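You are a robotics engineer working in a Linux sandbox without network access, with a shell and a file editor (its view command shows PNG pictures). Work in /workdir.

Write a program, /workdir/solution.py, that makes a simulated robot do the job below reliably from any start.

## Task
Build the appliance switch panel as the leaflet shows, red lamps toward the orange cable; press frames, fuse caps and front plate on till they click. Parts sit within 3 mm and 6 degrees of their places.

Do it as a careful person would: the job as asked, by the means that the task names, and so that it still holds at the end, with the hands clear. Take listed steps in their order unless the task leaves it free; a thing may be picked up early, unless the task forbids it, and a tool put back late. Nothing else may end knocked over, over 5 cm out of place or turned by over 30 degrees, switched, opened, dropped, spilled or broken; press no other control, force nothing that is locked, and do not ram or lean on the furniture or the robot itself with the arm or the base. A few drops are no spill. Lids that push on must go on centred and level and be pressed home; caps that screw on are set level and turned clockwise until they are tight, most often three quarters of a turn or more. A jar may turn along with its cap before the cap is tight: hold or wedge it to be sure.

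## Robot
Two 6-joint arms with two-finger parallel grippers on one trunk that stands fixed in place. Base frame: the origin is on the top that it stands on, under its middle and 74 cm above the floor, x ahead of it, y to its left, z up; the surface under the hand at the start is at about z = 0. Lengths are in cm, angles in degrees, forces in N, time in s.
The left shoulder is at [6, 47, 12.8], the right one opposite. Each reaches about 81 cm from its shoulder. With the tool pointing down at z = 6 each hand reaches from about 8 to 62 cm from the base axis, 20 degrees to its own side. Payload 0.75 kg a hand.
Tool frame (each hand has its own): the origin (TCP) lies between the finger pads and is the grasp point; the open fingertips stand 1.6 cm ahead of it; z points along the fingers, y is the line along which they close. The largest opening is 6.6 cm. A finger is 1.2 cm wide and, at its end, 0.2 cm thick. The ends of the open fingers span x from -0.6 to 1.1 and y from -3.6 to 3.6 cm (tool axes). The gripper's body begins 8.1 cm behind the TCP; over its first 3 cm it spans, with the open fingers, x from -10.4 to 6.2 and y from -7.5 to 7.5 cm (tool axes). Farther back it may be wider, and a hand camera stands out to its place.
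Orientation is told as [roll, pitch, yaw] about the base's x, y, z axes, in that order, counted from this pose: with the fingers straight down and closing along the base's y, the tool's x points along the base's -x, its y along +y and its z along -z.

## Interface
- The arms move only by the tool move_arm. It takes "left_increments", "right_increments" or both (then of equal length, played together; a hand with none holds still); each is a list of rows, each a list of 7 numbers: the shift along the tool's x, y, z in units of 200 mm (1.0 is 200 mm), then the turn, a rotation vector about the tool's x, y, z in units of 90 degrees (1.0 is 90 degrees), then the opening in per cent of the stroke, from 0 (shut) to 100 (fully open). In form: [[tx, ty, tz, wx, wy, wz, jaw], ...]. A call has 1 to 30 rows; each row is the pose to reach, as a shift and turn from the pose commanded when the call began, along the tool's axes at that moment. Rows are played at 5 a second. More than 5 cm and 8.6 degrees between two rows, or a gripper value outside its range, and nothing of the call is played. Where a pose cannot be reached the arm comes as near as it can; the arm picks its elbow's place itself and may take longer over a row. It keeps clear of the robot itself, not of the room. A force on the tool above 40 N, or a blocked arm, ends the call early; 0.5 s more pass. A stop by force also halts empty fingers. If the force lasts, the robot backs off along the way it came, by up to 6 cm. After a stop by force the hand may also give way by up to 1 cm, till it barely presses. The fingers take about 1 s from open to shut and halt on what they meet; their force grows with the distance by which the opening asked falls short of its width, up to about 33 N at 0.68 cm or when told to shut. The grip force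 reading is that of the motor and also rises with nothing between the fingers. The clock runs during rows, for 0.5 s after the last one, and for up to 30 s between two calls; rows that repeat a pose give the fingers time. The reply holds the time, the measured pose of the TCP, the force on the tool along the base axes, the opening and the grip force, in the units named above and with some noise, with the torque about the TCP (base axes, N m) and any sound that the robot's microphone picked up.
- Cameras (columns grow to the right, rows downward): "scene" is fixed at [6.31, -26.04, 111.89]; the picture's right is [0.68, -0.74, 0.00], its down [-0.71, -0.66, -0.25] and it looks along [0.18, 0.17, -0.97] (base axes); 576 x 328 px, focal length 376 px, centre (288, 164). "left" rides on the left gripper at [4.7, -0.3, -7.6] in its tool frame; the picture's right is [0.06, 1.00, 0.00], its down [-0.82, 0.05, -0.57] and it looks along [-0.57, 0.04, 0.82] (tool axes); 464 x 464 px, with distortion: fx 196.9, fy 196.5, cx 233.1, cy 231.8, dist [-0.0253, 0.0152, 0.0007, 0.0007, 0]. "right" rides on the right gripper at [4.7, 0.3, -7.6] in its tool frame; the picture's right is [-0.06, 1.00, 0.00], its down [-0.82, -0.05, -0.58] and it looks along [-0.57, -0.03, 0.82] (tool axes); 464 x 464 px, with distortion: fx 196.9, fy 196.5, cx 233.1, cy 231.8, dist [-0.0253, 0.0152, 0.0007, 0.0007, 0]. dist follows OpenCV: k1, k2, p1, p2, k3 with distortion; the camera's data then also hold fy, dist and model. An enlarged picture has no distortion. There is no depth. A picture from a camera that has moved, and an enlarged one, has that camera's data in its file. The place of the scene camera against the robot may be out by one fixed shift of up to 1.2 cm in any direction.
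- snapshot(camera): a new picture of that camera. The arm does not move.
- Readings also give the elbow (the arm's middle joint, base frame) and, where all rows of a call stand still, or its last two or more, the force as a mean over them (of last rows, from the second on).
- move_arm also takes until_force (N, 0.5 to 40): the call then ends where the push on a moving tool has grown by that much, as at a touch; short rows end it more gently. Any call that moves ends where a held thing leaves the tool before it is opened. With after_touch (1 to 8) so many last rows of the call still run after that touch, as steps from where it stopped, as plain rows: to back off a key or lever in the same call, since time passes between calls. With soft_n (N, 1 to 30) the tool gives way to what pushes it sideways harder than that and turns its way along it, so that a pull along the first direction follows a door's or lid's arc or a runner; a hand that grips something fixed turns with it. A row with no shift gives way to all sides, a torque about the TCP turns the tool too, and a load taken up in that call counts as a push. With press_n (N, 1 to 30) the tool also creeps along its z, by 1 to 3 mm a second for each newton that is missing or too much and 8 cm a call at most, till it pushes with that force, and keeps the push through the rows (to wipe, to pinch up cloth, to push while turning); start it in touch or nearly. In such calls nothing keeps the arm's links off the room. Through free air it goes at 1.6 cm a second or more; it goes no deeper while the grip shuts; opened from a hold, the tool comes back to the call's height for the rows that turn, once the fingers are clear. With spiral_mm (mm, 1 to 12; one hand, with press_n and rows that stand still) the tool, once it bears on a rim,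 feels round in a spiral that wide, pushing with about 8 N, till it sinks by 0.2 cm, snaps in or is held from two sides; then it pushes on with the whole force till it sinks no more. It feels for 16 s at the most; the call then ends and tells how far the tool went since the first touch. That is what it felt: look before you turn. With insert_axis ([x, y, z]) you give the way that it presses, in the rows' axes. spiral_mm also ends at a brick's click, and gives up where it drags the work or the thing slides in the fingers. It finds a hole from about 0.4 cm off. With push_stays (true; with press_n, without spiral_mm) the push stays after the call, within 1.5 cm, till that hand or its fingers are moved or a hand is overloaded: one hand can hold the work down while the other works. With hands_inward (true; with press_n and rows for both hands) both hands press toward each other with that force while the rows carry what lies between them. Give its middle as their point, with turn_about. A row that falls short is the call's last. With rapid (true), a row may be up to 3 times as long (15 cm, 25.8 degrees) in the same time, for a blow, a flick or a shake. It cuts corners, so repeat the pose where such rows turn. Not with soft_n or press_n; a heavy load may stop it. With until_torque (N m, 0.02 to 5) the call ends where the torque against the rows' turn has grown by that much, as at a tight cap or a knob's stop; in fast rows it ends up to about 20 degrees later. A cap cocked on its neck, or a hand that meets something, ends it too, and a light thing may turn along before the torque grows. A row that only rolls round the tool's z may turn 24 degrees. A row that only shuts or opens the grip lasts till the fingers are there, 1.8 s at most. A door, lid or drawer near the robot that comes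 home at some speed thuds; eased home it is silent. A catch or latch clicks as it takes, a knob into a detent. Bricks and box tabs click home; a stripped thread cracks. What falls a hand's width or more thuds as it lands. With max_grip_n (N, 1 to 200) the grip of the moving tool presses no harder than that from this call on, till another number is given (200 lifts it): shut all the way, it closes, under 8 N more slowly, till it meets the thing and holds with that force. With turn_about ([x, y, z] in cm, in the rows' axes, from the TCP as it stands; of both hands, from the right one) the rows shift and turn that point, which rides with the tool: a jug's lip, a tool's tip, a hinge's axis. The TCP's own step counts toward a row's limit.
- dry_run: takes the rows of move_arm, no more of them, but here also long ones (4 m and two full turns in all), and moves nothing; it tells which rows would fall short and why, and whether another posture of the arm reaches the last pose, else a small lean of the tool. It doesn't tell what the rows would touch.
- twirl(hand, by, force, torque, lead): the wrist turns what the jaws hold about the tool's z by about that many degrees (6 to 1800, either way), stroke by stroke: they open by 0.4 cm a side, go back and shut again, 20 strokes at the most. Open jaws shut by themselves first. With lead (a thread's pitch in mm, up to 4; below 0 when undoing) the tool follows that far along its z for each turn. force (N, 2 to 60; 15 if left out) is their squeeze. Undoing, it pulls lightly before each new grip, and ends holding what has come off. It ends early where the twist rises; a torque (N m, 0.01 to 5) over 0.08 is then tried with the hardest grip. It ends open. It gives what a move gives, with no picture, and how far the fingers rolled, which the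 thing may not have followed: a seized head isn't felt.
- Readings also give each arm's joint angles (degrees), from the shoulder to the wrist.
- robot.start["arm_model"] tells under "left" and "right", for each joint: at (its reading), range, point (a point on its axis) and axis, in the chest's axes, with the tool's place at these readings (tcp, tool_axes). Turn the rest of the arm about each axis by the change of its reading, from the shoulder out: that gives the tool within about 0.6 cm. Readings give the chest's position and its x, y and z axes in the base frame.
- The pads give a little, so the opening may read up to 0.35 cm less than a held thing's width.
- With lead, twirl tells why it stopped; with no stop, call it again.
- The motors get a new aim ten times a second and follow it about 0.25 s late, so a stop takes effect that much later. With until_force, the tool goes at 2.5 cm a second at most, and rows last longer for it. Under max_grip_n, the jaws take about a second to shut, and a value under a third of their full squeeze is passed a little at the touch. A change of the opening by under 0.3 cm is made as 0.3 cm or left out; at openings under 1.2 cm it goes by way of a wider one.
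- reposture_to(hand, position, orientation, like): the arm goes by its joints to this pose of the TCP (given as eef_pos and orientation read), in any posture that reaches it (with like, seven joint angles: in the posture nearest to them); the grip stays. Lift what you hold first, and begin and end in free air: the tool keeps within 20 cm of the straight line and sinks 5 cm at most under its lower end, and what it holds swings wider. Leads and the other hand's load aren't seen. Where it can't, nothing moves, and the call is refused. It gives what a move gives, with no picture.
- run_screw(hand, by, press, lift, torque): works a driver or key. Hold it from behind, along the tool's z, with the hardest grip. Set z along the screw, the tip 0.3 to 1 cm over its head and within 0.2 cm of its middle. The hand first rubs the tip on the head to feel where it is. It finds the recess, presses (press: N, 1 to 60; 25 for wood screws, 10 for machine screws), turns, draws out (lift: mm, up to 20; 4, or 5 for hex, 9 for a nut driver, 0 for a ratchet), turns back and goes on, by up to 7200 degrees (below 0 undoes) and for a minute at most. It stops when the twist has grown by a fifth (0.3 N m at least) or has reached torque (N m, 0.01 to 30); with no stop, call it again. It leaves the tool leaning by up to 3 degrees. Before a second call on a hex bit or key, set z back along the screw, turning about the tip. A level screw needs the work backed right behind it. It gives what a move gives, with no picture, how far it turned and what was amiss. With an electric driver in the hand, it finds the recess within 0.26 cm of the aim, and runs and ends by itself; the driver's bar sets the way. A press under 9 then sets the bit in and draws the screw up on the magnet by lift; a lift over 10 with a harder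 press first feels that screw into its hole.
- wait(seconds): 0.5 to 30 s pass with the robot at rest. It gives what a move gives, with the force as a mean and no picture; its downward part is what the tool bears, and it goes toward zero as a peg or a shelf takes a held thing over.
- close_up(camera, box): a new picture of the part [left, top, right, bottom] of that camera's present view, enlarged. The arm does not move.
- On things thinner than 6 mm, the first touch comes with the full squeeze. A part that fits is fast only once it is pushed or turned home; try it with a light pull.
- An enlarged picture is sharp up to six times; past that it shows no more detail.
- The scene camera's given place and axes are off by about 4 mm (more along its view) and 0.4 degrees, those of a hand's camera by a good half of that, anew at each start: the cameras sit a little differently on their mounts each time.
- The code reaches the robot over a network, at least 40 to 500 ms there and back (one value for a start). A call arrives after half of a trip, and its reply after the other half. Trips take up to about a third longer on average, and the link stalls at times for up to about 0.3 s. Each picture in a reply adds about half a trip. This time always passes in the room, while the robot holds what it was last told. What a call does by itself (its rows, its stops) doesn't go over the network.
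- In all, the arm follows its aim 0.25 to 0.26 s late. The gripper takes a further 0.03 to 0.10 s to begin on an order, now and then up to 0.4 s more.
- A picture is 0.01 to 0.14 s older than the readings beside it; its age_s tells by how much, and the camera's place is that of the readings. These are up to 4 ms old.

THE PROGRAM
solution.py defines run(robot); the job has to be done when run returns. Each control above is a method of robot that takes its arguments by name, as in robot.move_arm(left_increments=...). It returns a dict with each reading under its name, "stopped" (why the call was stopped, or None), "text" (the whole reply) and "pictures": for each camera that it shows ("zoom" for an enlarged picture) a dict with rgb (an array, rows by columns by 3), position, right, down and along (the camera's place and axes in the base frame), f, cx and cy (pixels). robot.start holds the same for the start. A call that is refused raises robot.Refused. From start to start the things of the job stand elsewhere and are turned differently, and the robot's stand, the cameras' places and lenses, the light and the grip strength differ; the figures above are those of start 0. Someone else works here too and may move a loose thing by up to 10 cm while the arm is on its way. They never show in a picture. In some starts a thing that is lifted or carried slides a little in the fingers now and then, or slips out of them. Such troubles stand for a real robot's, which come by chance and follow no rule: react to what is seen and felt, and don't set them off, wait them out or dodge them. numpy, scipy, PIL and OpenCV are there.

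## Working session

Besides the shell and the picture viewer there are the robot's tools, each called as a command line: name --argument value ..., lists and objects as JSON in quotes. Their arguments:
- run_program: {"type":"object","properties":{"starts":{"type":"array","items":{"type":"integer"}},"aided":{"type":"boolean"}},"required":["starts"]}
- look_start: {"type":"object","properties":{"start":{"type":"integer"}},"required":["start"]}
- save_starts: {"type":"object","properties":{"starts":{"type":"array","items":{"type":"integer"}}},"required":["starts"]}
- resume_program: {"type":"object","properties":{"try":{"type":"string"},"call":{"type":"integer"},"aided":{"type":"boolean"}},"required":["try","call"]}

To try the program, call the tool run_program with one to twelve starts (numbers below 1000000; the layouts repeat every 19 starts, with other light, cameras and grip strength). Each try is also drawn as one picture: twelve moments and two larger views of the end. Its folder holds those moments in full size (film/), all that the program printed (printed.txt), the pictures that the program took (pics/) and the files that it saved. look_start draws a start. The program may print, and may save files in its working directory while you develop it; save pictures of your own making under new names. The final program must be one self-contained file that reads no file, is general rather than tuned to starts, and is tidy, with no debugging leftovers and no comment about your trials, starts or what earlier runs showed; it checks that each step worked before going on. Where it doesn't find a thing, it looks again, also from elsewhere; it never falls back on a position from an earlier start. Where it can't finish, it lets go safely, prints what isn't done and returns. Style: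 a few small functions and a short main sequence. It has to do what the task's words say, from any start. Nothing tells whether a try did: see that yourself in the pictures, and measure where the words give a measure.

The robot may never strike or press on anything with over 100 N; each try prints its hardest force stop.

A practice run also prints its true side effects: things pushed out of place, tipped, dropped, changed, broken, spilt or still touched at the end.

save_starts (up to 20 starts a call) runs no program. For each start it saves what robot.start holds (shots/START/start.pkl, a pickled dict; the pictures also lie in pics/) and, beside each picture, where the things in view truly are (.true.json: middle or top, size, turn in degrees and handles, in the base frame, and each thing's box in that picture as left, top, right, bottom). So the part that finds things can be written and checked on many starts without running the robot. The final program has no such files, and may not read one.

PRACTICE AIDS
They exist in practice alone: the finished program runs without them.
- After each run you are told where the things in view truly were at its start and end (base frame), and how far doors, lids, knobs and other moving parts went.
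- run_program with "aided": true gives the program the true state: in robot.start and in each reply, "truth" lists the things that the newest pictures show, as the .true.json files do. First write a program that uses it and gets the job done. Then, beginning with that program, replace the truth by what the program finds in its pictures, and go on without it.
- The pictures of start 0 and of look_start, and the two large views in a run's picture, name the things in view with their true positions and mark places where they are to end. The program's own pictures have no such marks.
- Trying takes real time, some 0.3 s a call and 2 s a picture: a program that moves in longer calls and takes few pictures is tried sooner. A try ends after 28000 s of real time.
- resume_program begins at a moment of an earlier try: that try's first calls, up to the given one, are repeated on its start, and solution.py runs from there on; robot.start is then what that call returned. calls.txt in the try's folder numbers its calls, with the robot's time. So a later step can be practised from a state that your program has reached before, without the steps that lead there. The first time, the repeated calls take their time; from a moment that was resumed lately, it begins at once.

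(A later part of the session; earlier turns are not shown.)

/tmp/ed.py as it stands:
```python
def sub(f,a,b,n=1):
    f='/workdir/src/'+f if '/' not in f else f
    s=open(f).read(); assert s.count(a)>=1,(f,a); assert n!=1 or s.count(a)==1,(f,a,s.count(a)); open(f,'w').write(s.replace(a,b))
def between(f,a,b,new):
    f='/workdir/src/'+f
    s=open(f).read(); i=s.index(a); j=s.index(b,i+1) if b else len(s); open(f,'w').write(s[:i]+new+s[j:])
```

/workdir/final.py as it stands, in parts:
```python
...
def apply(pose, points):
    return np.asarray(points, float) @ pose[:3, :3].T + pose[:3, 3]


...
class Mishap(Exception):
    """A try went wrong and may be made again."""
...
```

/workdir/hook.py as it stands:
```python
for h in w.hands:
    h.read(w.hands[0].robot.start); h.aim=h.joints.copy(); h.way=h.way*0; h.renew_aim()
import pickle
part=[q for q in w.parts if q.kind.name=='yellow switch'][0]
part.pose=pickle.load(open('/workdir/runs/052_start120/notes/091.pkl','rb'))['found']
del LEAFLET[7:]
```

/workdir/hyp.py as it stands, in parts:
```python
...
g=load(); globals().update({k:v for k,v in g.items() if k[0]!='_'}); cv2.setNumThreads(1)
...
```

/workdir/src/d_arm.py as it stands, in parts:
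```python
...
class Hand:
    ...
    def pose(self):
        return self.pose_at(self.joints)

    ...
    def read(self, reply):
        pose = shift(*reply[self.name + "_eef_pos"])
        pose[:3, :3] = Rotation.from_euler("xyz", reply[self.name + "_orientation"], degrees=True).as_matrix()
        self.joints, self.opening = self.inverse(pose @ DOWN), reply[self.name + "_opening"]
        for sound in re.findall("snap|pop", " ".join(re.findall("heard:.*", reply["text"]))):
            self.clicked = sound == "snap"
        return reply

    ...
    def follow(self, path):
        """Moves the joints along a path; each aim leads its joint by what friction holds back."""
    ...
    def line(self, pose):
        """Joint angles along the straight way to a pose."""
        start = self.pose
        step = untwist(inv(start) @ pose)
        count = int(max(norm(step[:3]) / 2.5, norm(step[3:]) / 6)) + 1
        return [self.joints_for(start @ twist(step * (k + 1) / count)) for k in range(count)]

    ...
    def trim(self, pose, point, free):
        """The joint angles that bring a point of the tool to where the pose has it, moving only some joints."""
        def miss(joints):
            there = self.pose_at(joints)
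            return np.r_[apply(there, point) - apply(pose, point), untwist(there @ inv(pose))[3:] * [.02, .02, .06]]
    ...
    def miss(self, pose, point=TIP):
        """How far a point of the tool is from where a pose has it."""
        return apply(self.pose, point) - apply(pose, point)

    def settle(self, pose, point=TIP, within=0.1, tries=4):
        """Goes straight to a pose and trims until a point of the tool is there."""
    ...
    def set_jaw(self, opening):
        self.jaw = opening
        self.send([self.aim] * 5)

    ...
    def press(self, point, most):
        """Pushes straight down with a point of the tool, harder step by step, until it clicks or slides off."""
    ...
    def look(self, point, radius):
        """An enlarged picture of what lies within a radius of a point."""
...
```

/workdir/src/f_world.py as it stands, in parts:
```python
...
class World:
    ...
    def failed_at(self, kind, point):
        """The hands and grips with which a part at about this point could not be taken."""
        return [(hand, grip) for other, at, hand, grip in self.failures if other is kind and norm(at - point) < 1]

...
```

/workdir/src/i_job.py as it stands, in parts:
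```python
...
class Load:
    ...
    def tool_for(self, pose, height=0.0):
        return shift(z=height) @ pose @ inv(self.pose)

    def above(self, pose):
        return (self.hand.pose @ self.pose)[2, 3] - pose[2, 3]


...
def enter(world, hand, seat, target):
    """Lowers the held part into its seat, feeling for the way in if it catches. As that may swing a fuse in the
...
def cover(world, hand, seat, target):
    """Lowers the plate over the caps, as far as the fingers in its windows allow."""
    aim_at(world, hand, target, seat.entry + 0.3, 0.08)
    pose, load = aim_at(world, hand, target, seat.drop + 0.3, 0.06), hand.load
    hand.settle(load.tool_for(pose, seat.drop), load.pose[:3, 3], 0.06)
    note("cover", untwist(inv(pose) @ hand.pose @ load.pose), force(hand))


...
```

```bash
cd /workdir && grep "inspect\|PLAN\|MISHAP" runs/054_start120/log.txt | cut -c1-200; for s in 116 118 119 125; do grep "saved s14" runs/052_start$s/log.txt; done; sed 's/rng.uniform(.1,.35)\*(rng.random()<.5)/rng.uniform(.1,.3)/' hook_stress.txt > hook.py; echo 'del LEAFLET[18:]' >> hook.py; echo 052_start118/s14.pkl > resume.txt
```

```text
inspect [17.02  0.59  1.68] [-0.87  0.33 -0.37] [0.5  0.5  0.18 0.48 0.49 0.41 0.51 0.48 0.4  0.5  0.35 0.16 0.5  0.5  0.34 0.5  0.49 0.41] #0
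PLAN yellow switch at x 3, y -3.81 in the box [17.02  0.59  1.68] left 120 3.95 0.0 4.87 False [24.   24.    2.28]
PLAN yellow switch at x 3, y -3.81 in the box [25.59 24.92  2.41] left 30 3.17 0.0 4.11 True [ 3.   -3.81 -1.55]
PLAN fuse module at x -3, y 3.81 in the box [34.03 -9.09  3.28] right 24 3.17 0.0 2.93 True [-3.    3.81 -1.55]
saved s14 at call 511 t 675.9 cpu 53
saved s14 at call 625 t 852.6 cpu 66
saved s14 at call 524 t 810.8 cpu 50
saved s14 at call 498 t 684.3 cpu 54
```

resume_program --try "052_start118" --call 625

```text
start 118: the program ran to its end; ended at 1065 s after 161 calls; force stops 0; side effects: none; picture: runs/055_start118/film.png
truly, at the start (base frame, cm): fridge switch module middle [17.2, 25.3, 2.4], turned -63.0 degrees; fuse module middle [34.3, -9.0, 3.3], turned -86.0 degrees; cartridge fuse middle [23.0, -10.1, 2.5], turned -90.0 degrees; hood switch module middle [15.5, 11.8, 1.2], turned -156.0 degrees; fuse module middle [35.7, -14.8, 3.3], turned -116.0 degrees; cartridge fuse middle [23.0, -17.3, 2.5], turned -90.0 degrees; washer switch module middle [16.3, -6.5, 1.9], turned -62.0 degrees; fuse module middle [32.2, -24.0, 3.3], turned 170.0 degrees; cartridge fuse middle [23.0, -13.7, 2.5], turned -90.0 degrees; hob switch module middle [20.1, 33.7, 3.1], turned -86.0 degrees; fuse module middle [32.5, -34.4, 3.3], turned 145.0 degrees; cartridge fuse middle [23.0, -20.9, 2.5], turned -90.0 degrees; grid frame middle [45.5, 27.0, 2.3], turned -90.0 degrees; grid frame middle [36.7, 27.0, 2.3], turned -90.0 degrees; fuse cap middle [27.7, -9.0, 2.1], turned -90.0 degrees; fuse cap middle [27.7, -14.2, 2.1], turned -90.0 degrees
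truly, at the end (base frame, cm): fridge switch module middle [36.7, 10.0, 6.9], turned -90.0 degrees; fuse module middle [30.8, 10.0, 7.1], turned -91.0 degrees; hood switch module middle [36.7, 7.5, 6.9], turned -90.0 degrees; fuse module middle [30.8, 7.4, 7.1], turned 89.0 degrees; washer switch module middle [36.7, 4.9, 6.9], turned -90.0 degrees; fuse module middle [30.7, 4.9, 7.1], turned 89.0 degrees; hob switch module middle [36.7, 2.4, 6.9], turned -90.0 degrees; fuse module middle [30.7, 2.3, 7.1], turned 89.0 degrees; grid frame middle [30.7, 6.2, 6.9], turned -91.0 degrees; grid frame middle [36.7, 6.1, 6.9], turned 90.0 degrees; fuse cap middle [30.8, 10.0, 9.6], turned -44.0 degrees; fuse cap middle [30.8, 7.4, 9.6], turned 170.0 degrees; fuse cap middle [30.7, 4.9, 9.6], turned -153.0 degrees; fuse cap middle [30.7, 2.3, 9.6], turned 5.0 degrees; front plate middle [45.5, -27.5, 3.9], turned -90.0 degrees; switch box middle [34.7, 6.2, 4.3], turned -90.0 degrees
```

```bash
cd /workdir && python3 clips.py 055; echo 052_start119/s14.pkl > resume.txt
```

```text
118 3.81 left -18 s0.26 | down 0.12,0.01,F-1 seen 0.16,0.01 P15:-0.12/0.04F20* T
118 1.27 right -18 s0.21 | down 0.04,-0.02,F3 seen 0.19,-0.02 P6:0.00/0.00F12* T
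118 -1.27 right -18 s0.23 | down 0.05,0.31,F4 seen 0.18,0.31 P21:-0.10/0.04F24 F P21:-0.08/0.00F28*
118 -3.81 right -12 s0.27 | down 0.05,0.18,F3 seen 0.26,0.18 P21:-0.17/0.04F25 F P12:-0.11/0.05F14*
```

resume_program --try "052_start119" --call 524

```text
start 119: the program ran to its end; ended at 1024 s after 136 calls; force stops 0; side effects: none; picture: runs/056_start119/film.png
truly, at the start (base frame, cm): fridge switch module middle [16.0, 13.1, 1.9], turned -25.0 degrees; fuse module middle [34.3, -9.0, 3.3], turned -86.0 degrees; cartridge fuse middle [23.0, -10.1, 2.5], turned -90.0 degrees; hood switch module middle [15.5, 25.3, 1.9], turned -58.0 degrees; fuse module middle [33.9, -14.6, 3.3], turned -89.0 degrees; cartridge fuse middle [23.0, -17.3, 2.5], turned -90.0 degrees; washer switch module middle [20.8, 16.6, 3.1], turned 178.0 degrees; fuse module middle [34.3, -20.2, 3.3], turned -92.0 degrees; cartridge fuse middle [23.0, -13.7, 2.5], turned -90.0 degrees; hob switch module middle [23.1, 31.4, 3.1], turned -1.0 degrees; fuse module middle [32.1, -29.7, 3.3], turned -2.0 degrees; cartridge fuse middle [23.0, -20.9, 2.5], turned -90.0 degrees; grid frame middle [45.5, 27.0, 2.3], turned -90.0 degrees; grid frame middle [36.7, 27.0, 2.3], turned -90.0 degrees; fuse cap middle [27.0, -7.3, 2.1], turned -127.0 degrees; fuse cap middle [27.7, -14.2, 2.1], turned -90.0 degrees
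truly, at the end (base frame, cm): fridge switch module middle [36.5, 9.7, 6.9], turned -90.0 degrees; fuse module middle [30.6, 9.8, 7.1], turned -90.0 degrees; hood switch module middle [36.6, 7.2, 6.9], turned -90.0 degrees; fuse module middle [30.5, 7.1, 7.1], turned 90.0 degrees; washer switch module middle [36.5, 4.7, 6.9], turned -90.0 degrees; fuse module middle [30.5, 4.6, 7.1], turned 90.0 degrees; hob switch module middle [36.5, 2.2, 6.9], turned -90.0 degrees; fuse module middle [30.6, 2.1, 7.1], turned 90.0 degrees; grid frame middle [30.6, 5.9, 6.9], turned 90.0 degrees; grid frame middle [36.6, 5.9, 6.9], turned -90.0 degrees; fuse cap middle [30.6, 9.8, 9.6], turned 165.0 degrees; fuse cap middle [30.5, 7.1, 9.6], turned 15.0 degrees; fuse cap middle [30.5, 4.6, 9.6], turned 31.0 degrees; fuse cap middle [30.6, 2.1, 9.6], turned 45.0 degrees; front plate middle [45.5, -27.5, 3.9], turned -90.0 degrees; switch box middle [34.6, 5.9, 4.3], turned -90.0 degrees
```

```bash
cd /workdir; python3 clips.py 056; echo 052_start125/s14.pkl > resume.txt; cat hook.py | tail -3
```

```text
119 3.81 left -12 s0.15 | down 0.09,0.24,F3 seen 0.07,0.24 P18:-0.15/0.03F19* T
119 1.27 right -18 s0.22 | down 0.19,0.05,F1 seen 0.03,0.05 P15:-0.11/0.02F17* T
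119 -1.27 right -12 s0.2 | down 0.10,-0.07,F2 seen 0.10,-0.07 P9:-0.11/0.06F16* T
119 -3.81 right -6 s0.1 | down 0.07,0.20,F2 seen 0.12,0.20 P18:-0.16/0.06F19* T
    g['aim_at']=aim_at
_wrap(g)
del LEAFLET[18:]
```

resume_program --try "052_start125" --call 498

```text
start 125: the program ran to its end; ended at 1357 s after 460 calls; force stops 0; side effects: none; picture: runs/057_start125/film.png
truly, at the start (base frame, cm): fridge switch module middle [15.7, 0.4, 1.9], turned -18.0 degrees; fuse module middle [34.3, -24.0, 3.3], turned -86.0 degrees; cartridge fuse middle [23.0, -25.1, 2.5], turned -90.0 degrees; hood switch module middle [26.5, 9.1, 3.1], turned -130.0 degrees; fuse module middle [43.7, -31.4, 3.3], turned -117.0 degrees; cartridge fuse middle [23.0, -32.3, 2.5], turned -90.0 degrees; washer switch module middle [16.1, 11.9, 1.9], turned 166.0 degrees; fuse module middle [30.5, -49.9, 3.3], turned 69.0 degrees; cartridge fuse middle [23.0, -28.7, 2.5], turned -90.0 degrees; hob switch module middle [17.6, 27.2, 2.4], turned 84.0 degrees; fuse module middle [34.1, -43.0, 3.3], turned -95.0 degrees; cartridge fuse middle [23.0, -35.9, 2.5], turned -90.0 degrees; grid frame middle [45.5, 12.0, 2.3], turned -90.0 degrees; grid frame middle [36.7, 12.0, 2.3], turned -90.0 degrees; fuse cap middle [27.7, -24.0, 2.1], turned -90.0 degrees; fuse cap middle [27.7, -29.2, 2.1], turned -90.0 degrees
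truly, at the end (base frame, cm): fridge switch module middle [36.5, -5.4, 6.9], turned -90.0 degrees; fuse module middle [30.6, -5.4, 7.1], turned -90.0 degrees; hood switch module middle [36.5, -7.9, 6.9], turned -90.0 degrees; fuse module middle [30.6, -7.9, 7.1], turned -90.0 degrees; washer switch module middle [36.5, -10.5, 6.9], turned -90.0 degrees; fuse module middle [30.5, -12.9, 7.1], turned 90.0 degrees; hob switch module middle [36.5, -13.0, 6.9], turned -90.0 degrees; fuse module middle [30.5, -10.5, 7.1], turned 90.0 degrees; grid frame middle [30.6, -9.1, 6.9], turned -90.0 degrees; grid frame middle [36.6, -9.2, 6.9], turned -90.0 degrees; fuse cap middle [18.6, -37.6, 0.8], turned 97.0 degrees; fuse cap middle [5.5, 1.4, 0.8], turned 170.0 degrees; fuse cap middle [30.6, -5.4, 9.6], turned 2.0 degrees; fuse cap middle [30.6, -7.9, 9.6], turned -27.0 degrees; front plate middle [45.5, -42.5, 3.9], turned -90.0 degrees; switch box middle [34.6, -9.2, 4.3], turned -90.0 degrees
```

```bash
cd /workdir; grep -v "^recognise\|^panel\|   truth\|^scan" runs/057_start125/log.txt | cut -c1-190 | head -150
```

```text
saved s14 at call 498 t 685.0 cpu 1
PLAN cap at x -3, y 3.81 in the box [ 27.24 -23.67   2.07] right 0 1.56 0.0 0.8 True [-3.    3.81  2.08]
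shut 1.49 [-0.03 -0.01 -0.06]
held 0.53 [-0.02 -0.05 -0.    0.    0.03 -0.02] 0.53 [-0.02 -0.05 -0.    0.    0.03 -0.02]  #2
held 0.61 [ 0.    0.   -0.01  0.01  0.03  0.03] 0.61 [ 0.    0.   -0.01  0.01  0.03  0.03]  #3
stress 0.16
held 0.53 [ 0.    0.   -0.01 -0.    0.02  0.03] 0.53 [ 0.    0.   -0.01 -0.    0.02  0.03]  #4
over [ 0.04 -0.    1.62 -0.16 -0.3  -0.06] [3.5 6.7 0.3]
peck [ 0.1  -0.09  0.6 ] [-2.4 -3.1 -0.5]
down [ 0.08 -0.08  0.2 ] [3.9 7.5 3.3]
seen [-0.28  0.02  0.2  -0.29  0.09 -0.34]
   press 6 [30.25 -5.43  8.94] [ 0.  -2.8 10.5] False
   press 9 [30.24 -5.43  8.92] [-1.1 -2.6 15.3] False
   press 12 [30.27 -5.44  8.91] [-1.6 -2.9 16.7] False
   press 15 [30.26 -5.45  8.89] [-1.9 -4.1 18. ] False
   press 18 [30.31 -5.47  8.71] [ 3.2  3.4 21.5] False
   press 21 [30.31 -5.47  8.69] [ 2.6  2.6 22.5] False
clip False [-1.  -1.  -1.1]
  [524] move_arm  722.2 | heard: thud
seated cap 0.16 [-0.08  0.2  -0.01 -0.07 -0.14  0.16] 0.26 [-1.3   0.07  0.    3.04  2.03  2.6 ] AWAY #7
seated cap 0.1 [ 0.15 -0.08  0.05  0.49  0.36 -0.19] 0.23 [-0.26  0.01  1.42  7.82  5.74 -0.15] AWAY #9
seated cap 0.06 [ 0.13 -0.03  0.01  0.07  0.05 -0.05] 0.14 [-0.1  -0.21  0.59  1.46  0.46 -2.3 ] AWAY #11
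MISHAP it does not lie in its seat
PLAN cap at x -3, y 3.81 in the box [ 27.06 -28.88   2.12] right 0 1.56 0.0 0.81 True [-3.    3.81  2.08]
shut 1.49 [ 0.01 -0.03 -0.13]
held 0.48 [ 0.02 -0.05 -0.   -0.04  0.02  0.02] 0.48 [ 0.02 -0.05 -0.   -0.04  0.02  0.02]  #41
held 0.56 [ 0.   -0.   -0.01 -0.05  0.02 -0.01] 0.56 [ 0.   -0.   -0.01 -0.05  0.02 -0.01]  #42
stress 0.22
held 0.53 [ 0.   -0.   -0.01 -0.15  0.02  0.01] 0.53 [ 0.   -0.   -0.01 -0.15  0.02  0.01]  #43
over [-0.06  0.01  1.74  0.07 -0.46  0.02] [ 0.9  2.  -2.2]
peck [0.03 0.03 0.7 ] [-1.1 -1.3  2.4]
down [ 0.05 -0.04  0.32] [4.  6.9 5.1]
seen [-0.09 -0.27  0.32 -0.14 -0.17 -0.07]
   press 6 [30.33 -5.35  9.02] [ 1.4  4.  16.6] False
   press 9 [30.36 -5.35  8.98] [ 0.7  2.3 18.1] False
   press 12 [30.37 -5.35  8.97] [ 0.9  2.2 20.3] False
   press 15 [30.39 -5.39  8.92] [ 2.7  3.4 22.3] False
   press 18 [30.4  -5.41  8.88] [ 2.   3.7 23.2] False
   press 21 [30.38 -5.41  8.48] [ 0.9  0.6 19.7] False
clip False [-0.7 -0.4  3.4]
  [628] move_arm  890.0 | heard: thud
seated cap 0.07 [-0.15  0.12  0.04 -0.03 -0.44  0.24] 0.27 [-0.68 -0.66 -0.55 -1.72  3.59 -2.52] AWAY #46
seated cap 0.09 [ 0.15  0.02  0.06 -0.25  0.49  0.  ] 0.19 [ 0.22 -0.03  0.9   0.57  1.4   1.45] AWAY #48
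seated cap 0.06 [ 0.16 -0.    0.05 -0.17  0.55  0.18] 0.12 [ 0.23 -0.33  0.24 -3.4   2.85  3.04]  #50
MISHAP it does not lie in its seat
PLAN cap at x -3, y 3.81 in the box [ 27.06 -34.12   2.08] right 0 1.56 0.0 0.83 True [-3.    3.81  2.08]
shut 1.49 [-0.06 -0.07 -0.06]
held 0.54 [-0.01 -0.05 -0.   -0.04  0.02  0.  ] 0.54 [-0.01 -0.05 -0.   -0.04  0.02  0.  ]  #80
held 0.55 [ 0.    0.   -0.01 -0.07  0.02  0.05] 0.55 [ 0.    0.   -0.01 -0.07  0.02  0.05]  #81
stress 0.29
held 0.53 [ 0.   -0.   -0.01 -0.1   0.02  0.01] 0.53 [ 0.   -0.   -0.01 -0.1   0.02  0.01]  #82
over [ 0.01  0.    1.62  0.06 -0.01  0.06] [ 3.8  5.6 -0.1]
peck [0.01 0.02 0.71] [-0.3  0.6  3. ]
down [-0.01 -0.03  0.26] [3.6 5.7 4. ]
seen [-0.28  0.17  0.26 -0.03 -0.21 -0.32]
   press 6 [29.84 -5.56  9.  ] [ 1.3  2.2 13.4] False
   press 9 [29.85 -5.56  8.99] [-0.1  1.5 17.6] False
   press 12 [29.84 -5.57  8.98] [ 0.3 -0.3 18.6] False
   press 15 [29.84 -5.58  8.97] [ 2.2  4.  22.2] False
   press 18 [29.82 -5.6   8.93] [ 0.4  1.8 23.4] False
   press 21 [29.81 -5.61  8.88] [ 1.3  2.8 25.1] False
clip False [-0.6 -0.7  3.5]
seated cap 0.66 [-0.05 -0.04 -0.02  0.21  0.19  0.46] 0.75 [-0.05 -0.06  0.07  1.17  0.05  6.91] AWAY #85
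touch [-0.03  0.05  0.08] [-3.5 -6.   1.8]
   press 6 [29.96 -5.23 10.45] [-0.3  1.6 11.4] False
  [739] move_arm  1065.3 | heard: snap
   press 9 [29.93 -5.2  10.33] [-0.5 -0.5 13.7] True
click True [-0.06  0.1  -0.05]
saved s15 at call 742 t 1067.5 cpu 20
PLAN cap at x -3, y 1.27 in the box [ 27.07 -39.36   2.07] right 0 1.56 0.0 0.79 True [-3.    1.27  2.08]
shut 1.49 [ 0.   -0.   -0.05]
held 0.58 [-0.02 -0.05 -0.    0.01  0.02  0.03] 0.58 [-0.02 -0.05 -0.    0.01  0.02  0.03]  #89
held 0.51 [ 0.   -0.   -0.    0.03  0.02  0.01] 0.51 [ 0.   -0.   -0.    0.03  0.02  0.01]  #90
stress 0.3
held 0.51 [ 0.   -0.01 -0.01 -0.07  0.01  0.04] 0.51 [ 0.   -0.01 -0.01 -0.07  0.01  0.04]  #91
over [ 0.03 -0.05  1.55 -0.32 -0.24  0.08] [ 3.   5.8 -0.6]
peck [ 0.05 -0.11  0.44] [-1.3 -3.3 -1. ]
down [ 0.07 -0.    0.24] [4.  6.1 3. ]
seen [-0.23 -0.01  0.24  0.31 -0.3  -0.  ]
   press 6 [29.77 -7.88  8.98] [-1.6 -3.1 11. ] False
   press 9 [29.77 -7.87  8.97] [ 0.2  2.3 16.7] False
   press 12 [29.78 -7.86  8.96] [-0.4  0.4 17.5] False
   press 15 [29.76 -7.86  8.9 ] [ 2.1  3.5 21.3] False
   press 18 [29.76 -7.87  8.89] [ 0.9  2.1 23.1] False
   press 21 [29.75 -7.87  8.87] [ 0.5  1.1 23.7] False
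clip False [0.7 0.7 4.6]
seated cap 0.64 [ 0.09 -0.11 -0.06  0.18 -0.45 -0.01] 0.63 [ 0.11 -0.18 -0.09 -0.92 -0.82 -2.82]  #94
touch [-0.07  0.02  0.02] [-1.6 -3.   1.4]
   press 6 [29.74 -7.77 10.38] [ 0.7  1.1 12.1] False
   press 9 [29.76 -7.76 10.36] [ 2.5  3.6 16.7] False
   press 12 [29.78 -7.79 10.35] [-0.4  0.9 17.8] False
  [779] move_arm  1119.0 | heard: snap
   press 15 [29.84 -7.82 10.3 ] [ 2.2  3.7 21.8] True
click True [-0.11  0.04 -0.13]
saved s16 at call 782 t 1121.4 cpu 24
STUCK cap at x -3, y -1.27 in the box no part for it could be found and reached
```

```bash
cd /workdir && cat > hook.py <<'E'
# experiment: drop a cap freely over its fuse many times
def _wrap(g):
    import numpy as np
    note,shift,force=g['note'],g['shift'],g['force']
    rng=np.random.default_rng()
    def clip(world,hand,seat,target):
        load=hand.load; pose=g['aim_at'](world,hand,target,1.65,.06); foot=load.pose[:3,3]; hand.load=None
        home=load.tool_for(pose,0.1); mid=g['apply'](pose,(0,0,.85))
        hand.follow([hand.trim(load.tool_for(pose,.7),foot,g['FINE_JOINTS'])])
        for k in range(32):
            z=hand.miss(home,foot)
            hand.set_jaw(load.grip.width+.7)
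            hand.look(mid,2); T=[t[1:] for t in g['truth'](hand,mid,1.5) if 'cap' in t[0]]
            note('cycle',k,z,T)
            hand.settle(home,foot,.1,2)
            hand.set_jaw(0)
            if abs(hand.opening-1.49)>.15: note('GONE',k,hand.opening); break
            if hand.clicked: note('CLICKED',k); break
            a=rng.uniform(0,6.3); r=rng.uniform(0,.25); h=rng.uniform(.45,.8); off=shift(r*np.cos(a),r*np.sin(a),0)
            hand.follow(hand.line(shift(z=.7)@hand.pose))
            hand.settle(off@shift(z=h)@home,foot,.08,2)
        hand.load=load
    g['clip']=clip
_wrap(g)
del LEAFLET[18:]
E
echo 052_start125/s14.pkl > resume.txt
```

```text
(no output)
```

resume_program --try "052_start125" --call 498 --aided true

```text
start 125: the program ran to its end; ended at 4224 s after 2661 calls; force stops 1, the hardest at 40 N; side effects: none; picture: runs/058_start125/film.png
truly, at the start (base frame, cm): fridge switch module middle [15.7, 0.4, 1.9], turned -18.0 degrees; fuse module middle [34.3, -24.0, 3.3], turned -86.0 degrees; cartridge fuse middle [23.0, -25.1, 2.5], turned -90.0 degrees; hood switch module middle [26.5, 9.1, 3.1], turned -130.0 degrees; fuse module middle [43.7, -31.4, 3.3], turned -117.0 degrees; cartridge fuse middle [23.0, -32.3, 2.5], turned -90.0 degrees; washer switch module middle [16.1, 11.9, 1.9], turned 166.0 degrees; fuse module middle [30.5, -49.9, 3.3], turned 69.0 degrees; cartridge fuse middle [23.0, -28.7, 2.5], turned -90.0 degrees; hob switch module middle [17.6, 27.2, 2.4], turned 84.0 degrees; fuse module middle [34.1, -43.0, 3.3], turned -95.0 degrees; cartridge fuse middle [23.0, -35.9, 2.5], turned -90.0 degrees; grid frame middle [45.5, 12.0, 2.3], turned -90.0 degrees; grid frame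 middle [36.7, 12.0, 2.3], turned -90.0 degrees; fuse cap middle [27.7, -24.0, 2.1], turned -90.0 degrees; fuse cap middle [27.7, -29.2, 2.1], turned -90.0 degrees
truly, at the end (base frame, cm): fridge switch module middle [36.6, -5.4, 6.9], turned -90.0 degrees; fuse module middle [30.6, -5.3, 7.1], turned -91.0 degrees; hood switch module middle [36.6, -7.9, 6.9], turned -90.0 degrees; fuse module middle [30.6, -7.8, 7.1], turned -90.0 degrees; washer switch module middle [36.6, -10.4, 6.9], turned -90.0 degrees; fuse module middle [30.5, -12.9, 7.1], turned 90.0 degrees; hob switch module middle [36.5, -13.0, 6.9], turned -90.0 degrees; fuse module middle [30.6, -10.4, 7.1], turned 90.0 degrees; grid frame middle [30.6, -9.1, 6.9], turned -90.0 degrees; grid frame middle [36.6, -9.1, 6.9], turned -90.0 degrees; fuse cap middle [33.7, -5.4, 8.3], turned -147.0 degrees; fuse cap middle [30.6, -5.3, 9.6], turned -135.0 degrees; fuse cap middle [30.6, -7.8, 9.6], turned -78.0 degrees; front plate middle [45.5, -42.5, 3.9], turned -90.0 degrees; switch box middle [34.6, -9.1, 4.3], turned -90.0 degrees; switch kit board middle [35.5, -9.0, 2.1], turned -90.0 degrees
```

```bash
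cd /workdir; grep "^cycle\|GONE\|CLICK\|^PLAN\|MISHAP\|heard\|stops\|^click\|STUCK" runs/058_start125/log.txt | sed "s/None//g; s/  */ /g" | cut -c1-120 | awk '/^cycle/{n++; if(n%1==0)print; next}{print}' | head -190
```

```text
PLAN cap at x -3, y 3.81 in the box [ 27.24 -23.67 2.07] right 0 1.56 0.0 0.8 True [-3. 3.81 2.08]
cycle 0 [-0.08 0.05 0.66] [([30.6, -5.3, 9.7], 45.0, 0)]
cycle 1 [0.18 0.02 0.52] [([30.6, -5.3, 9.7], 68.0, 0)]
cycle 2 [0.16 0.08 0.89] [([30.6, -5.4, 9.7], 71.0, 0)]
cycle 3 [0.23 0.03 0.73] [([30.6, -5.4, 9.7], 74.0, 0)]
cycle 4 [ 0.1 -0.15 0.48] [([30.6, -5.4, 9.7], 56.0, 0)]
cycle 5 [0.21 0.09 0.42] [([30.5, -5.3, 9.7], 44.0, 0)]
cycle 6 [-0.18 -0.05 0.37] [([30.5, -5.4, 9.7], 43.0, 0)]
cycle 7 [ 0.12 -0.09 0.46] [([30.6, -5.4, 9.7], 26.0, 0)]
cycle 8 [-0.04 0.1 0.83] [([30.5, -5.4, 9.7], 17.0, 0)]
cycle 9 [0.23 0.25 0.9 ] [([30.6, -5.3, 9.7], 7.0, 0)]
cycle 10 [-0.07 -0.04 0.59] [([30.5, -5.3, 9.7], 9.0, 0)]
cycle 11 [0.12 0.1 0.68] [([30.6, -5.3, 9.7], 20.0, 0)]
cycle 12 [ 0.01 -0.13 0.87] [([30.6, -5.3, 9.7], 15.0, 0)]
cycle 13 [ 0.03 -0.02 0.37] [([30.5, -5.3, 9.7], 32.0, 0)]
cycle 14 [-0.26 -0.07 0.43] [([30.6, -5.3, 9.7], 2.0, 0)]
cycle 15 [0.01 0.07 0.53] [([30.6, -5.3, 9.7], 2.0, 0)]
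cycle 16 [-0.17 0.1 0.61] [([30.6, -5.3, 9.7], 1.0, 0)]
cycle 17 [ 0.02 -0.13 0.69] [([30.6, -5.4, 9.7], 5.0, 0)]
cycle 18 [-0.25 -0.29 0.34] [([30.6, -5.4, 9.7], 49.0, 0)]
cycle 19 [ 0.19 -0.19 0.53] [([30.5, -5.4, 9.7], -115.0, 0)]
cycle 20 [ 0. -0.03 0.52] [([30.5, -5.4, 9.7], -109.0, 0)]
cycle 21 [-0.08 -0.02 0.56] [([30.6, -5.4, 9.7], -94.0, 0)]
cycle 22 [-0.03 -0.13 0.54] [([30.6, -5.3, 9.7], -94.0, 0)]
cycle 23 [-0.04 -0.03 0.28] [([30.6, -5.3, 9.7], -96.0, 0)]
cycle 24 [-0.05 0.03 0.61] [([30.6, -5.4, 9.7], -101.0, 0)]
cycle 25 [0.16 0.24 0.68] [([30.5, -5.3, 9.7], -63.0, 0)]
cycle 26 [ 0.13 -0.25 0.73] [([30.6, -5.4, 9.7], -51.0, 0)]
 [761] move_arm 1023.5 | stops so far: 1, the hardest at 40 N / stopped in row 1 (right hand): the force on the tool pas
cycle 27 [ 0.04 -0.23 0.44] []
GONE 27 0.48
MISHAP it does not lie in its seat
PLAN cap at x -3, y 3.81 in the box [ 27.06 -28.88 2.12] right 0 1.56 0.0 0.81 True [-3. 3.81 2.08]
cycle 0 [ 0.08 -0.11 0.29] [([30.7, -5.3, 9.7], -10.0, 0)]
cycle 1 [-0.04 -0.24 0.66] [([30.7, -5.3, 9.7], 0.0, 0)]
cycle 2 [ 0.16 -0.01 0.47] [([30.6, -5.3, 9.7], -2.0, 0)]
cycle 3 [0.2 0.09 0.73] [([30.6, -5.3, 9.7], -2.0, 0)]
cycle 4 [-0.07 -0.1 0.5 ] [([30.6, -5.3, 9.7], 28.0, 0)]
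cycle 5 [-0.03 -0.11 0.46] [([30.5, -5.3, 9.7], -71.0, 0)]
cycle 6 [0.09 0.11 0.72] [([30.6, -5.2, 9.7], -73.0, 0)]
cycle 7 [-0.04 0.08 0.6 ] [([30.6, -5.4, 9.7], -75.0, 0)]
cycle 8 [-0. -0. 0.7] [([30.6, -5.3, 9.7], -81.0, 0)]
cycle 9 [-0.09 0.08 0.86] [([30.7, -5.4, 9.7], -91.0, 0)]
cycle 10 [-0.06 0.06 0.55] [([30.7, -5.3, 9.7], -92.0, 0)]
cycle 11 [-0.25 0.09 0.55] [([30.7, -5.3, 9.7], -97.0, 0)]
cycle 12 [0.12 0.13 0.4 ] [([30.6, -5.3, 9.7], -118.0, 0)]
cycle 13 [0.08 0.08 0.47] [([30.6, -5.3, 9.7], -113.0, 0)]
cycle 14 [0.08 0.03 0.62] [([30.6, -5.3, 9.7], -110.0, 0)]
 [993] move_arm 1358.9 | heard: thud / stops so far: 1, the hardest at 40 N
cycle 15 [ 0.16 -0.09 0.76] []
GONE 15 0.48
MISHAP it does not lie in its seat
PLAN cap at x -3, y 3.81 in the box [11.37 -2.66 0.92] right 0 1.56 0.0 1.15 True [-3. 3.81 2.08]
cycle 0 [0.05 0.07 1.28] [([30.6, -5.3, 10.9], -110.0, 180)]
cycle 1 [-0.14 -0.14 0.57] []
GONE 1 0.48
MISHAP it does not lie in its seat
PLAN cap at x -3, y 3.81 in the box [ 27.06 -34.12 2.08] right 0 1.56 0.0 0.83 True [-3. 3.81 2.08]
cycle 0 [-0.03 -0.01 0.25] []
cycle 1 [-0.03 -0.04 0.72] []
cycle 2 [ 0.11 -0.09 0.7 ] []
cycle 3 [0.05 0.19 0.97] []
cycle 4 [0.01 0.09 0.64] []
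cycle 5 [0.01 0.07 0.72] []
cycle 6 [-0.13 0.05 0.5 ] []
cycle 7 [-0.13 0.13 0.79] []
cycle 8 [0.12 0.13 0.37] []
cycle 9 [-0.1 0.06 0.41] []
cycle 10 [-0.13 -0.14 0.74] []
cycle 11 [-0.03 0.05 0.68] []
cycle 12 [0.19 0.09 0.4 ] []
cycle 13 [0.05 0.03 0.73] []
cycle 14 [ 0.17 -0.03 0.77] []
cycle 15 [ 0.1 -0.06 0.39] []
cycle 16 [ 0.09 -0.01 0.73] []
cycle 17 [0.08 0.12 0.61] []
cycle 18 [-0.07 -0.07 0.66] []
cycle 19 [-0.03 0.22 0.67] []
cycle 20 [0.04 0.23 0.84] []
cycle 21 [-0.14 -0.07 0.63] []
cycle 22 [ 0.13 -0.07 0.73] []
cycle 23 [0.08 0.13 0.6 ] []
cycle 24 [-0.03 0.2 0.49] []
cycle 25 [-0.03 0.02 0.67] []
cycle 26 [-0.13 0.13 0.69] []
cycle 27 [-0.1 0.1 0.63] []
cycle 28 [-0. 0.07 0.82] []
cycle 29 [-0.05 -0.25 0.5 ] []
cycle 30 [ 0.04 -0.11 0.46] []
cycle 31 [0.17 0.11 0.76] []
 [1498] move_arm 2079.4 | heard: snap / stops so far: 1, the hardest at 40 N
click True [ 0.03 0.05 -0.02]
PLAN cap at x -3, y 1.27 in the box [ 27.07 -39.36 2.07] right 0 1.56 0.0 0.79 True [-3. 1.27 2.08]
cycle 0 [ 0.02 -0.02 0.34] []
cycle 1 [-0.08 0.18 0.68] []
cycle 2 [-0.02 -0.08 0.48] []
cycle 3 [ 0.06 -0.01 0.33] []
cycle 4 [-0.01 -0.02 0.5 ] []
cycle 5 [-0.12 -0.08 0.64] []
cycle 6 [-0.08 0. 0.63] []
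cycle 7 [-0.03 0.12 0.75] []
cycle 8 [-0.05 0.07 0.57] []
cycle 9 [-0.14 -0.13 0.74] []
cycle 10 [-0.15 -0.16 0.53] []
cycle 11 [-0.13 0.06 0.73] []
cycle 12 [0.1 0.04 0.78] []
cycle 13 [-0.01 0.22 0.55] []
cycle 14 [-0.3 -0.04 0.53] []
cycle 15 [-0.01 0.16 0.71] []
cycle 16 [-0.08 0.15 0.59] []
cycle 17 [-0.13 -0.1 0.88] []
cycle 18 [ 0.04 -0.15 0.48] []
cycle 19 [-0.13 -0.16 0.5 ] []
cycle 20 [-0.15 -0.1 0.48] []
cycle 21 [-0.13 0.06 0.35] []
cycle 22 [ 0.04 -0.06 0.63] []
cycle 23 [-0.17 -0.01 0.38] []
cycle 24 [-0.22 -0.1 0.62] []
cycle 25 [-0.01 -0. 0.35] []
cycle 26 [-0.01 0.05 0.6 ] []
cycle 27 [-0.12 -0.13 0.42] []
cycle 28 [ 0.05 -0.17 0.61] []
cycle 29 [-0.05 -0.14 0.75] []
cycle 30 [-0.06 -0.01 0.61] []
cycle 31 [-0.17 0.02 0.61] []
 [1800] move_arm 2467.2 | heard: snap / stops so far: 1, the hardest at 40 N
click True [ 0.03 -0.03 -0.05]
PLAN cap at x -3, y -1.27 in the box [ 13.86 -10.36 0.93] right 0 1.56 0.0 0.74 True [-3. -1.27 2.08]
MISHAP it is not where it was seen
PLAN cap at x -3, y -1.27 in the box [ 13.84 -10.38 0.93] right 0 1.56 0.0 0.73 True [-3. -1.27 2.08]
MISHAP it is not where it was seen
PLAN cap at x -3, y -1.27 in the box [ 13.84 -10.36 0.93] right 0 1.56 0.0 0.74 True [-3. -1.27 2.08]
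MISHAP it is not where it was seen
PLAN cap at x -3, y -1.27 in the box [ 13.86 -10.13 0.93] right 0 1.56 0.0 0.74 True [-3. -1.27 2.08]
MISHAP it is not where it was seen
PLAN cap at x -3, y -1.27 in the box [ 13.82 -10.1 0.92] right 0 1.56 0.0 0.76 True [-3. -1.27 2.08]
MISHAP it is not where it was seen
STUCK cap at x -3, y -1.27 in the box no part for it could be found and reached
```

```bash
cd /workdir && python3 - <<'E'
exec(open('/tmp/ed.py').read())
between('i_job.py','def clip(world','def cover(world','''def clip(world, hand, seat, target):
    """Lowers a cap over its fuse and presses as hard as the grip bears: let go before it clicks, it may spring off.
    Only a cap that has withstood this twice is left to be pressed from above."""
    load = hand.load
    enter(world, hand, seat, target)
    if len(world.failed_at(seat.kind, apply(load.origin, seat.kind.middle))) <= 2:
        hand.press(load.pose[:3, 3], 21)
        note("clip", hand.clicked, force(hand))
        if not hand.clicked:
            raise Mishap("it does not click")


''')
E
sed 's/rng.uniform(.1,.35)\*(rng.random()<.5)/rng.uniform(.15,.35)*(len(seen)%3!=0)/' hook_stress.txt > hook.py; echo 'del LEAFLET[18:]' >> hook.py; cat resume.txt
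```

```text
052_start125/s14.pkl
```

resume_program --try "052_start125" --call 498

```text
start 125: the program ran to its end; ended at 2485 s after 909 calls; force stops 0; side effects: none; picture: runs/059_start125/film.png
truly, at the start (base frame, cm): fridge switch module middle [15.7, 0.4, 1.9], turned -18.0 degrees; fuse module middle [34.3, -24.0, 3.3], turned -86.0 degrees; cartridge fuse middle [23.0, -25.1, 2.5], turned -90.0 degrees; hood switch module middle [26.5, 9.1, 3.1], turned -130.0 degrees; fuse module middle [43.7, -31.4, 3.3], turned -117.0 degrees; cartridge fuse middle [23.0, -32.3, 2.5], turned -90.0 degrees; washer switch module middle [16.1, 11.9, 1.9], turned 166.0 degrees; fuse module middle [30.5, -49.9, 3.3], turned 69.0 degrees; cartridge fuse middle [23.0, -28.7, 2.5], turned -90.0 degrees; hob switch module middle [17.6, 27.2, 2.4], turned 84.0 degrees; fuse module middle [34.1, -43.0, 3.3], turned -95.0 degrees; cartridge fuse middle [23.0, -35.9, 2.5], turned -90.0 degrees; grid frame middle [45.5, 12.0, 2.3], turned -90.0 degrees; grid frame middle [36.7, 12.0, 2.3], turned -90.0 degrees; fuse cap middle [27.7, -24.0, 2.1], turned -90.0 degrees; fuse cap middle [27.7, -29.2, 2.1], turned -90.0 degrees
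truly, at the end (base frame, cm): fridge switch module middle [37.5, -4.6, 6.9], turned -91.0 degrees; fuse module middle [31.6, -4.4, 7.1], turned -91.0 degrees; hood switch module middle [37.4, -7.1, 6.9], turned -92.0 degrees; fuse module middle [31.8, -7.0, 8.3], turned -92.0 degrees; washer switch module middle [37.4, -9.7, 6.9], turned -92.0 degrees; fuse module middle [31.3, -12.0, 7.1], turned 88.0 degrees; hob switch module middle [37.3, -12.2, 6.9], turned -92.0 degrees; fuse module middle [31.4, -9.5, 7.1], turned 88.0 degrees; grid frame middle [31.4, -8.2, 6.9], turned -92.0 degrees; grid frame middle [37.4, -8.4, 6.9], turned -91.0 degrees; fuse cap middle [31.6, -4.4, 9.6], turned 32.0 degrees; fuse cap middle [28.3, -28.3, 2.1], turned 150.0 degrees; fuse cap middle [27.8, -34.4, 2.1], turned -90.0 degrees; fuse cap middle [27.8, -39.6, 2.1], turned -90.0 degrees; front plate middle [45.6, -42.5, 3.9], turned -90.0 degrees; switch box middle [35.4, -8.3, 4.3], turned -92.0 degrees
```

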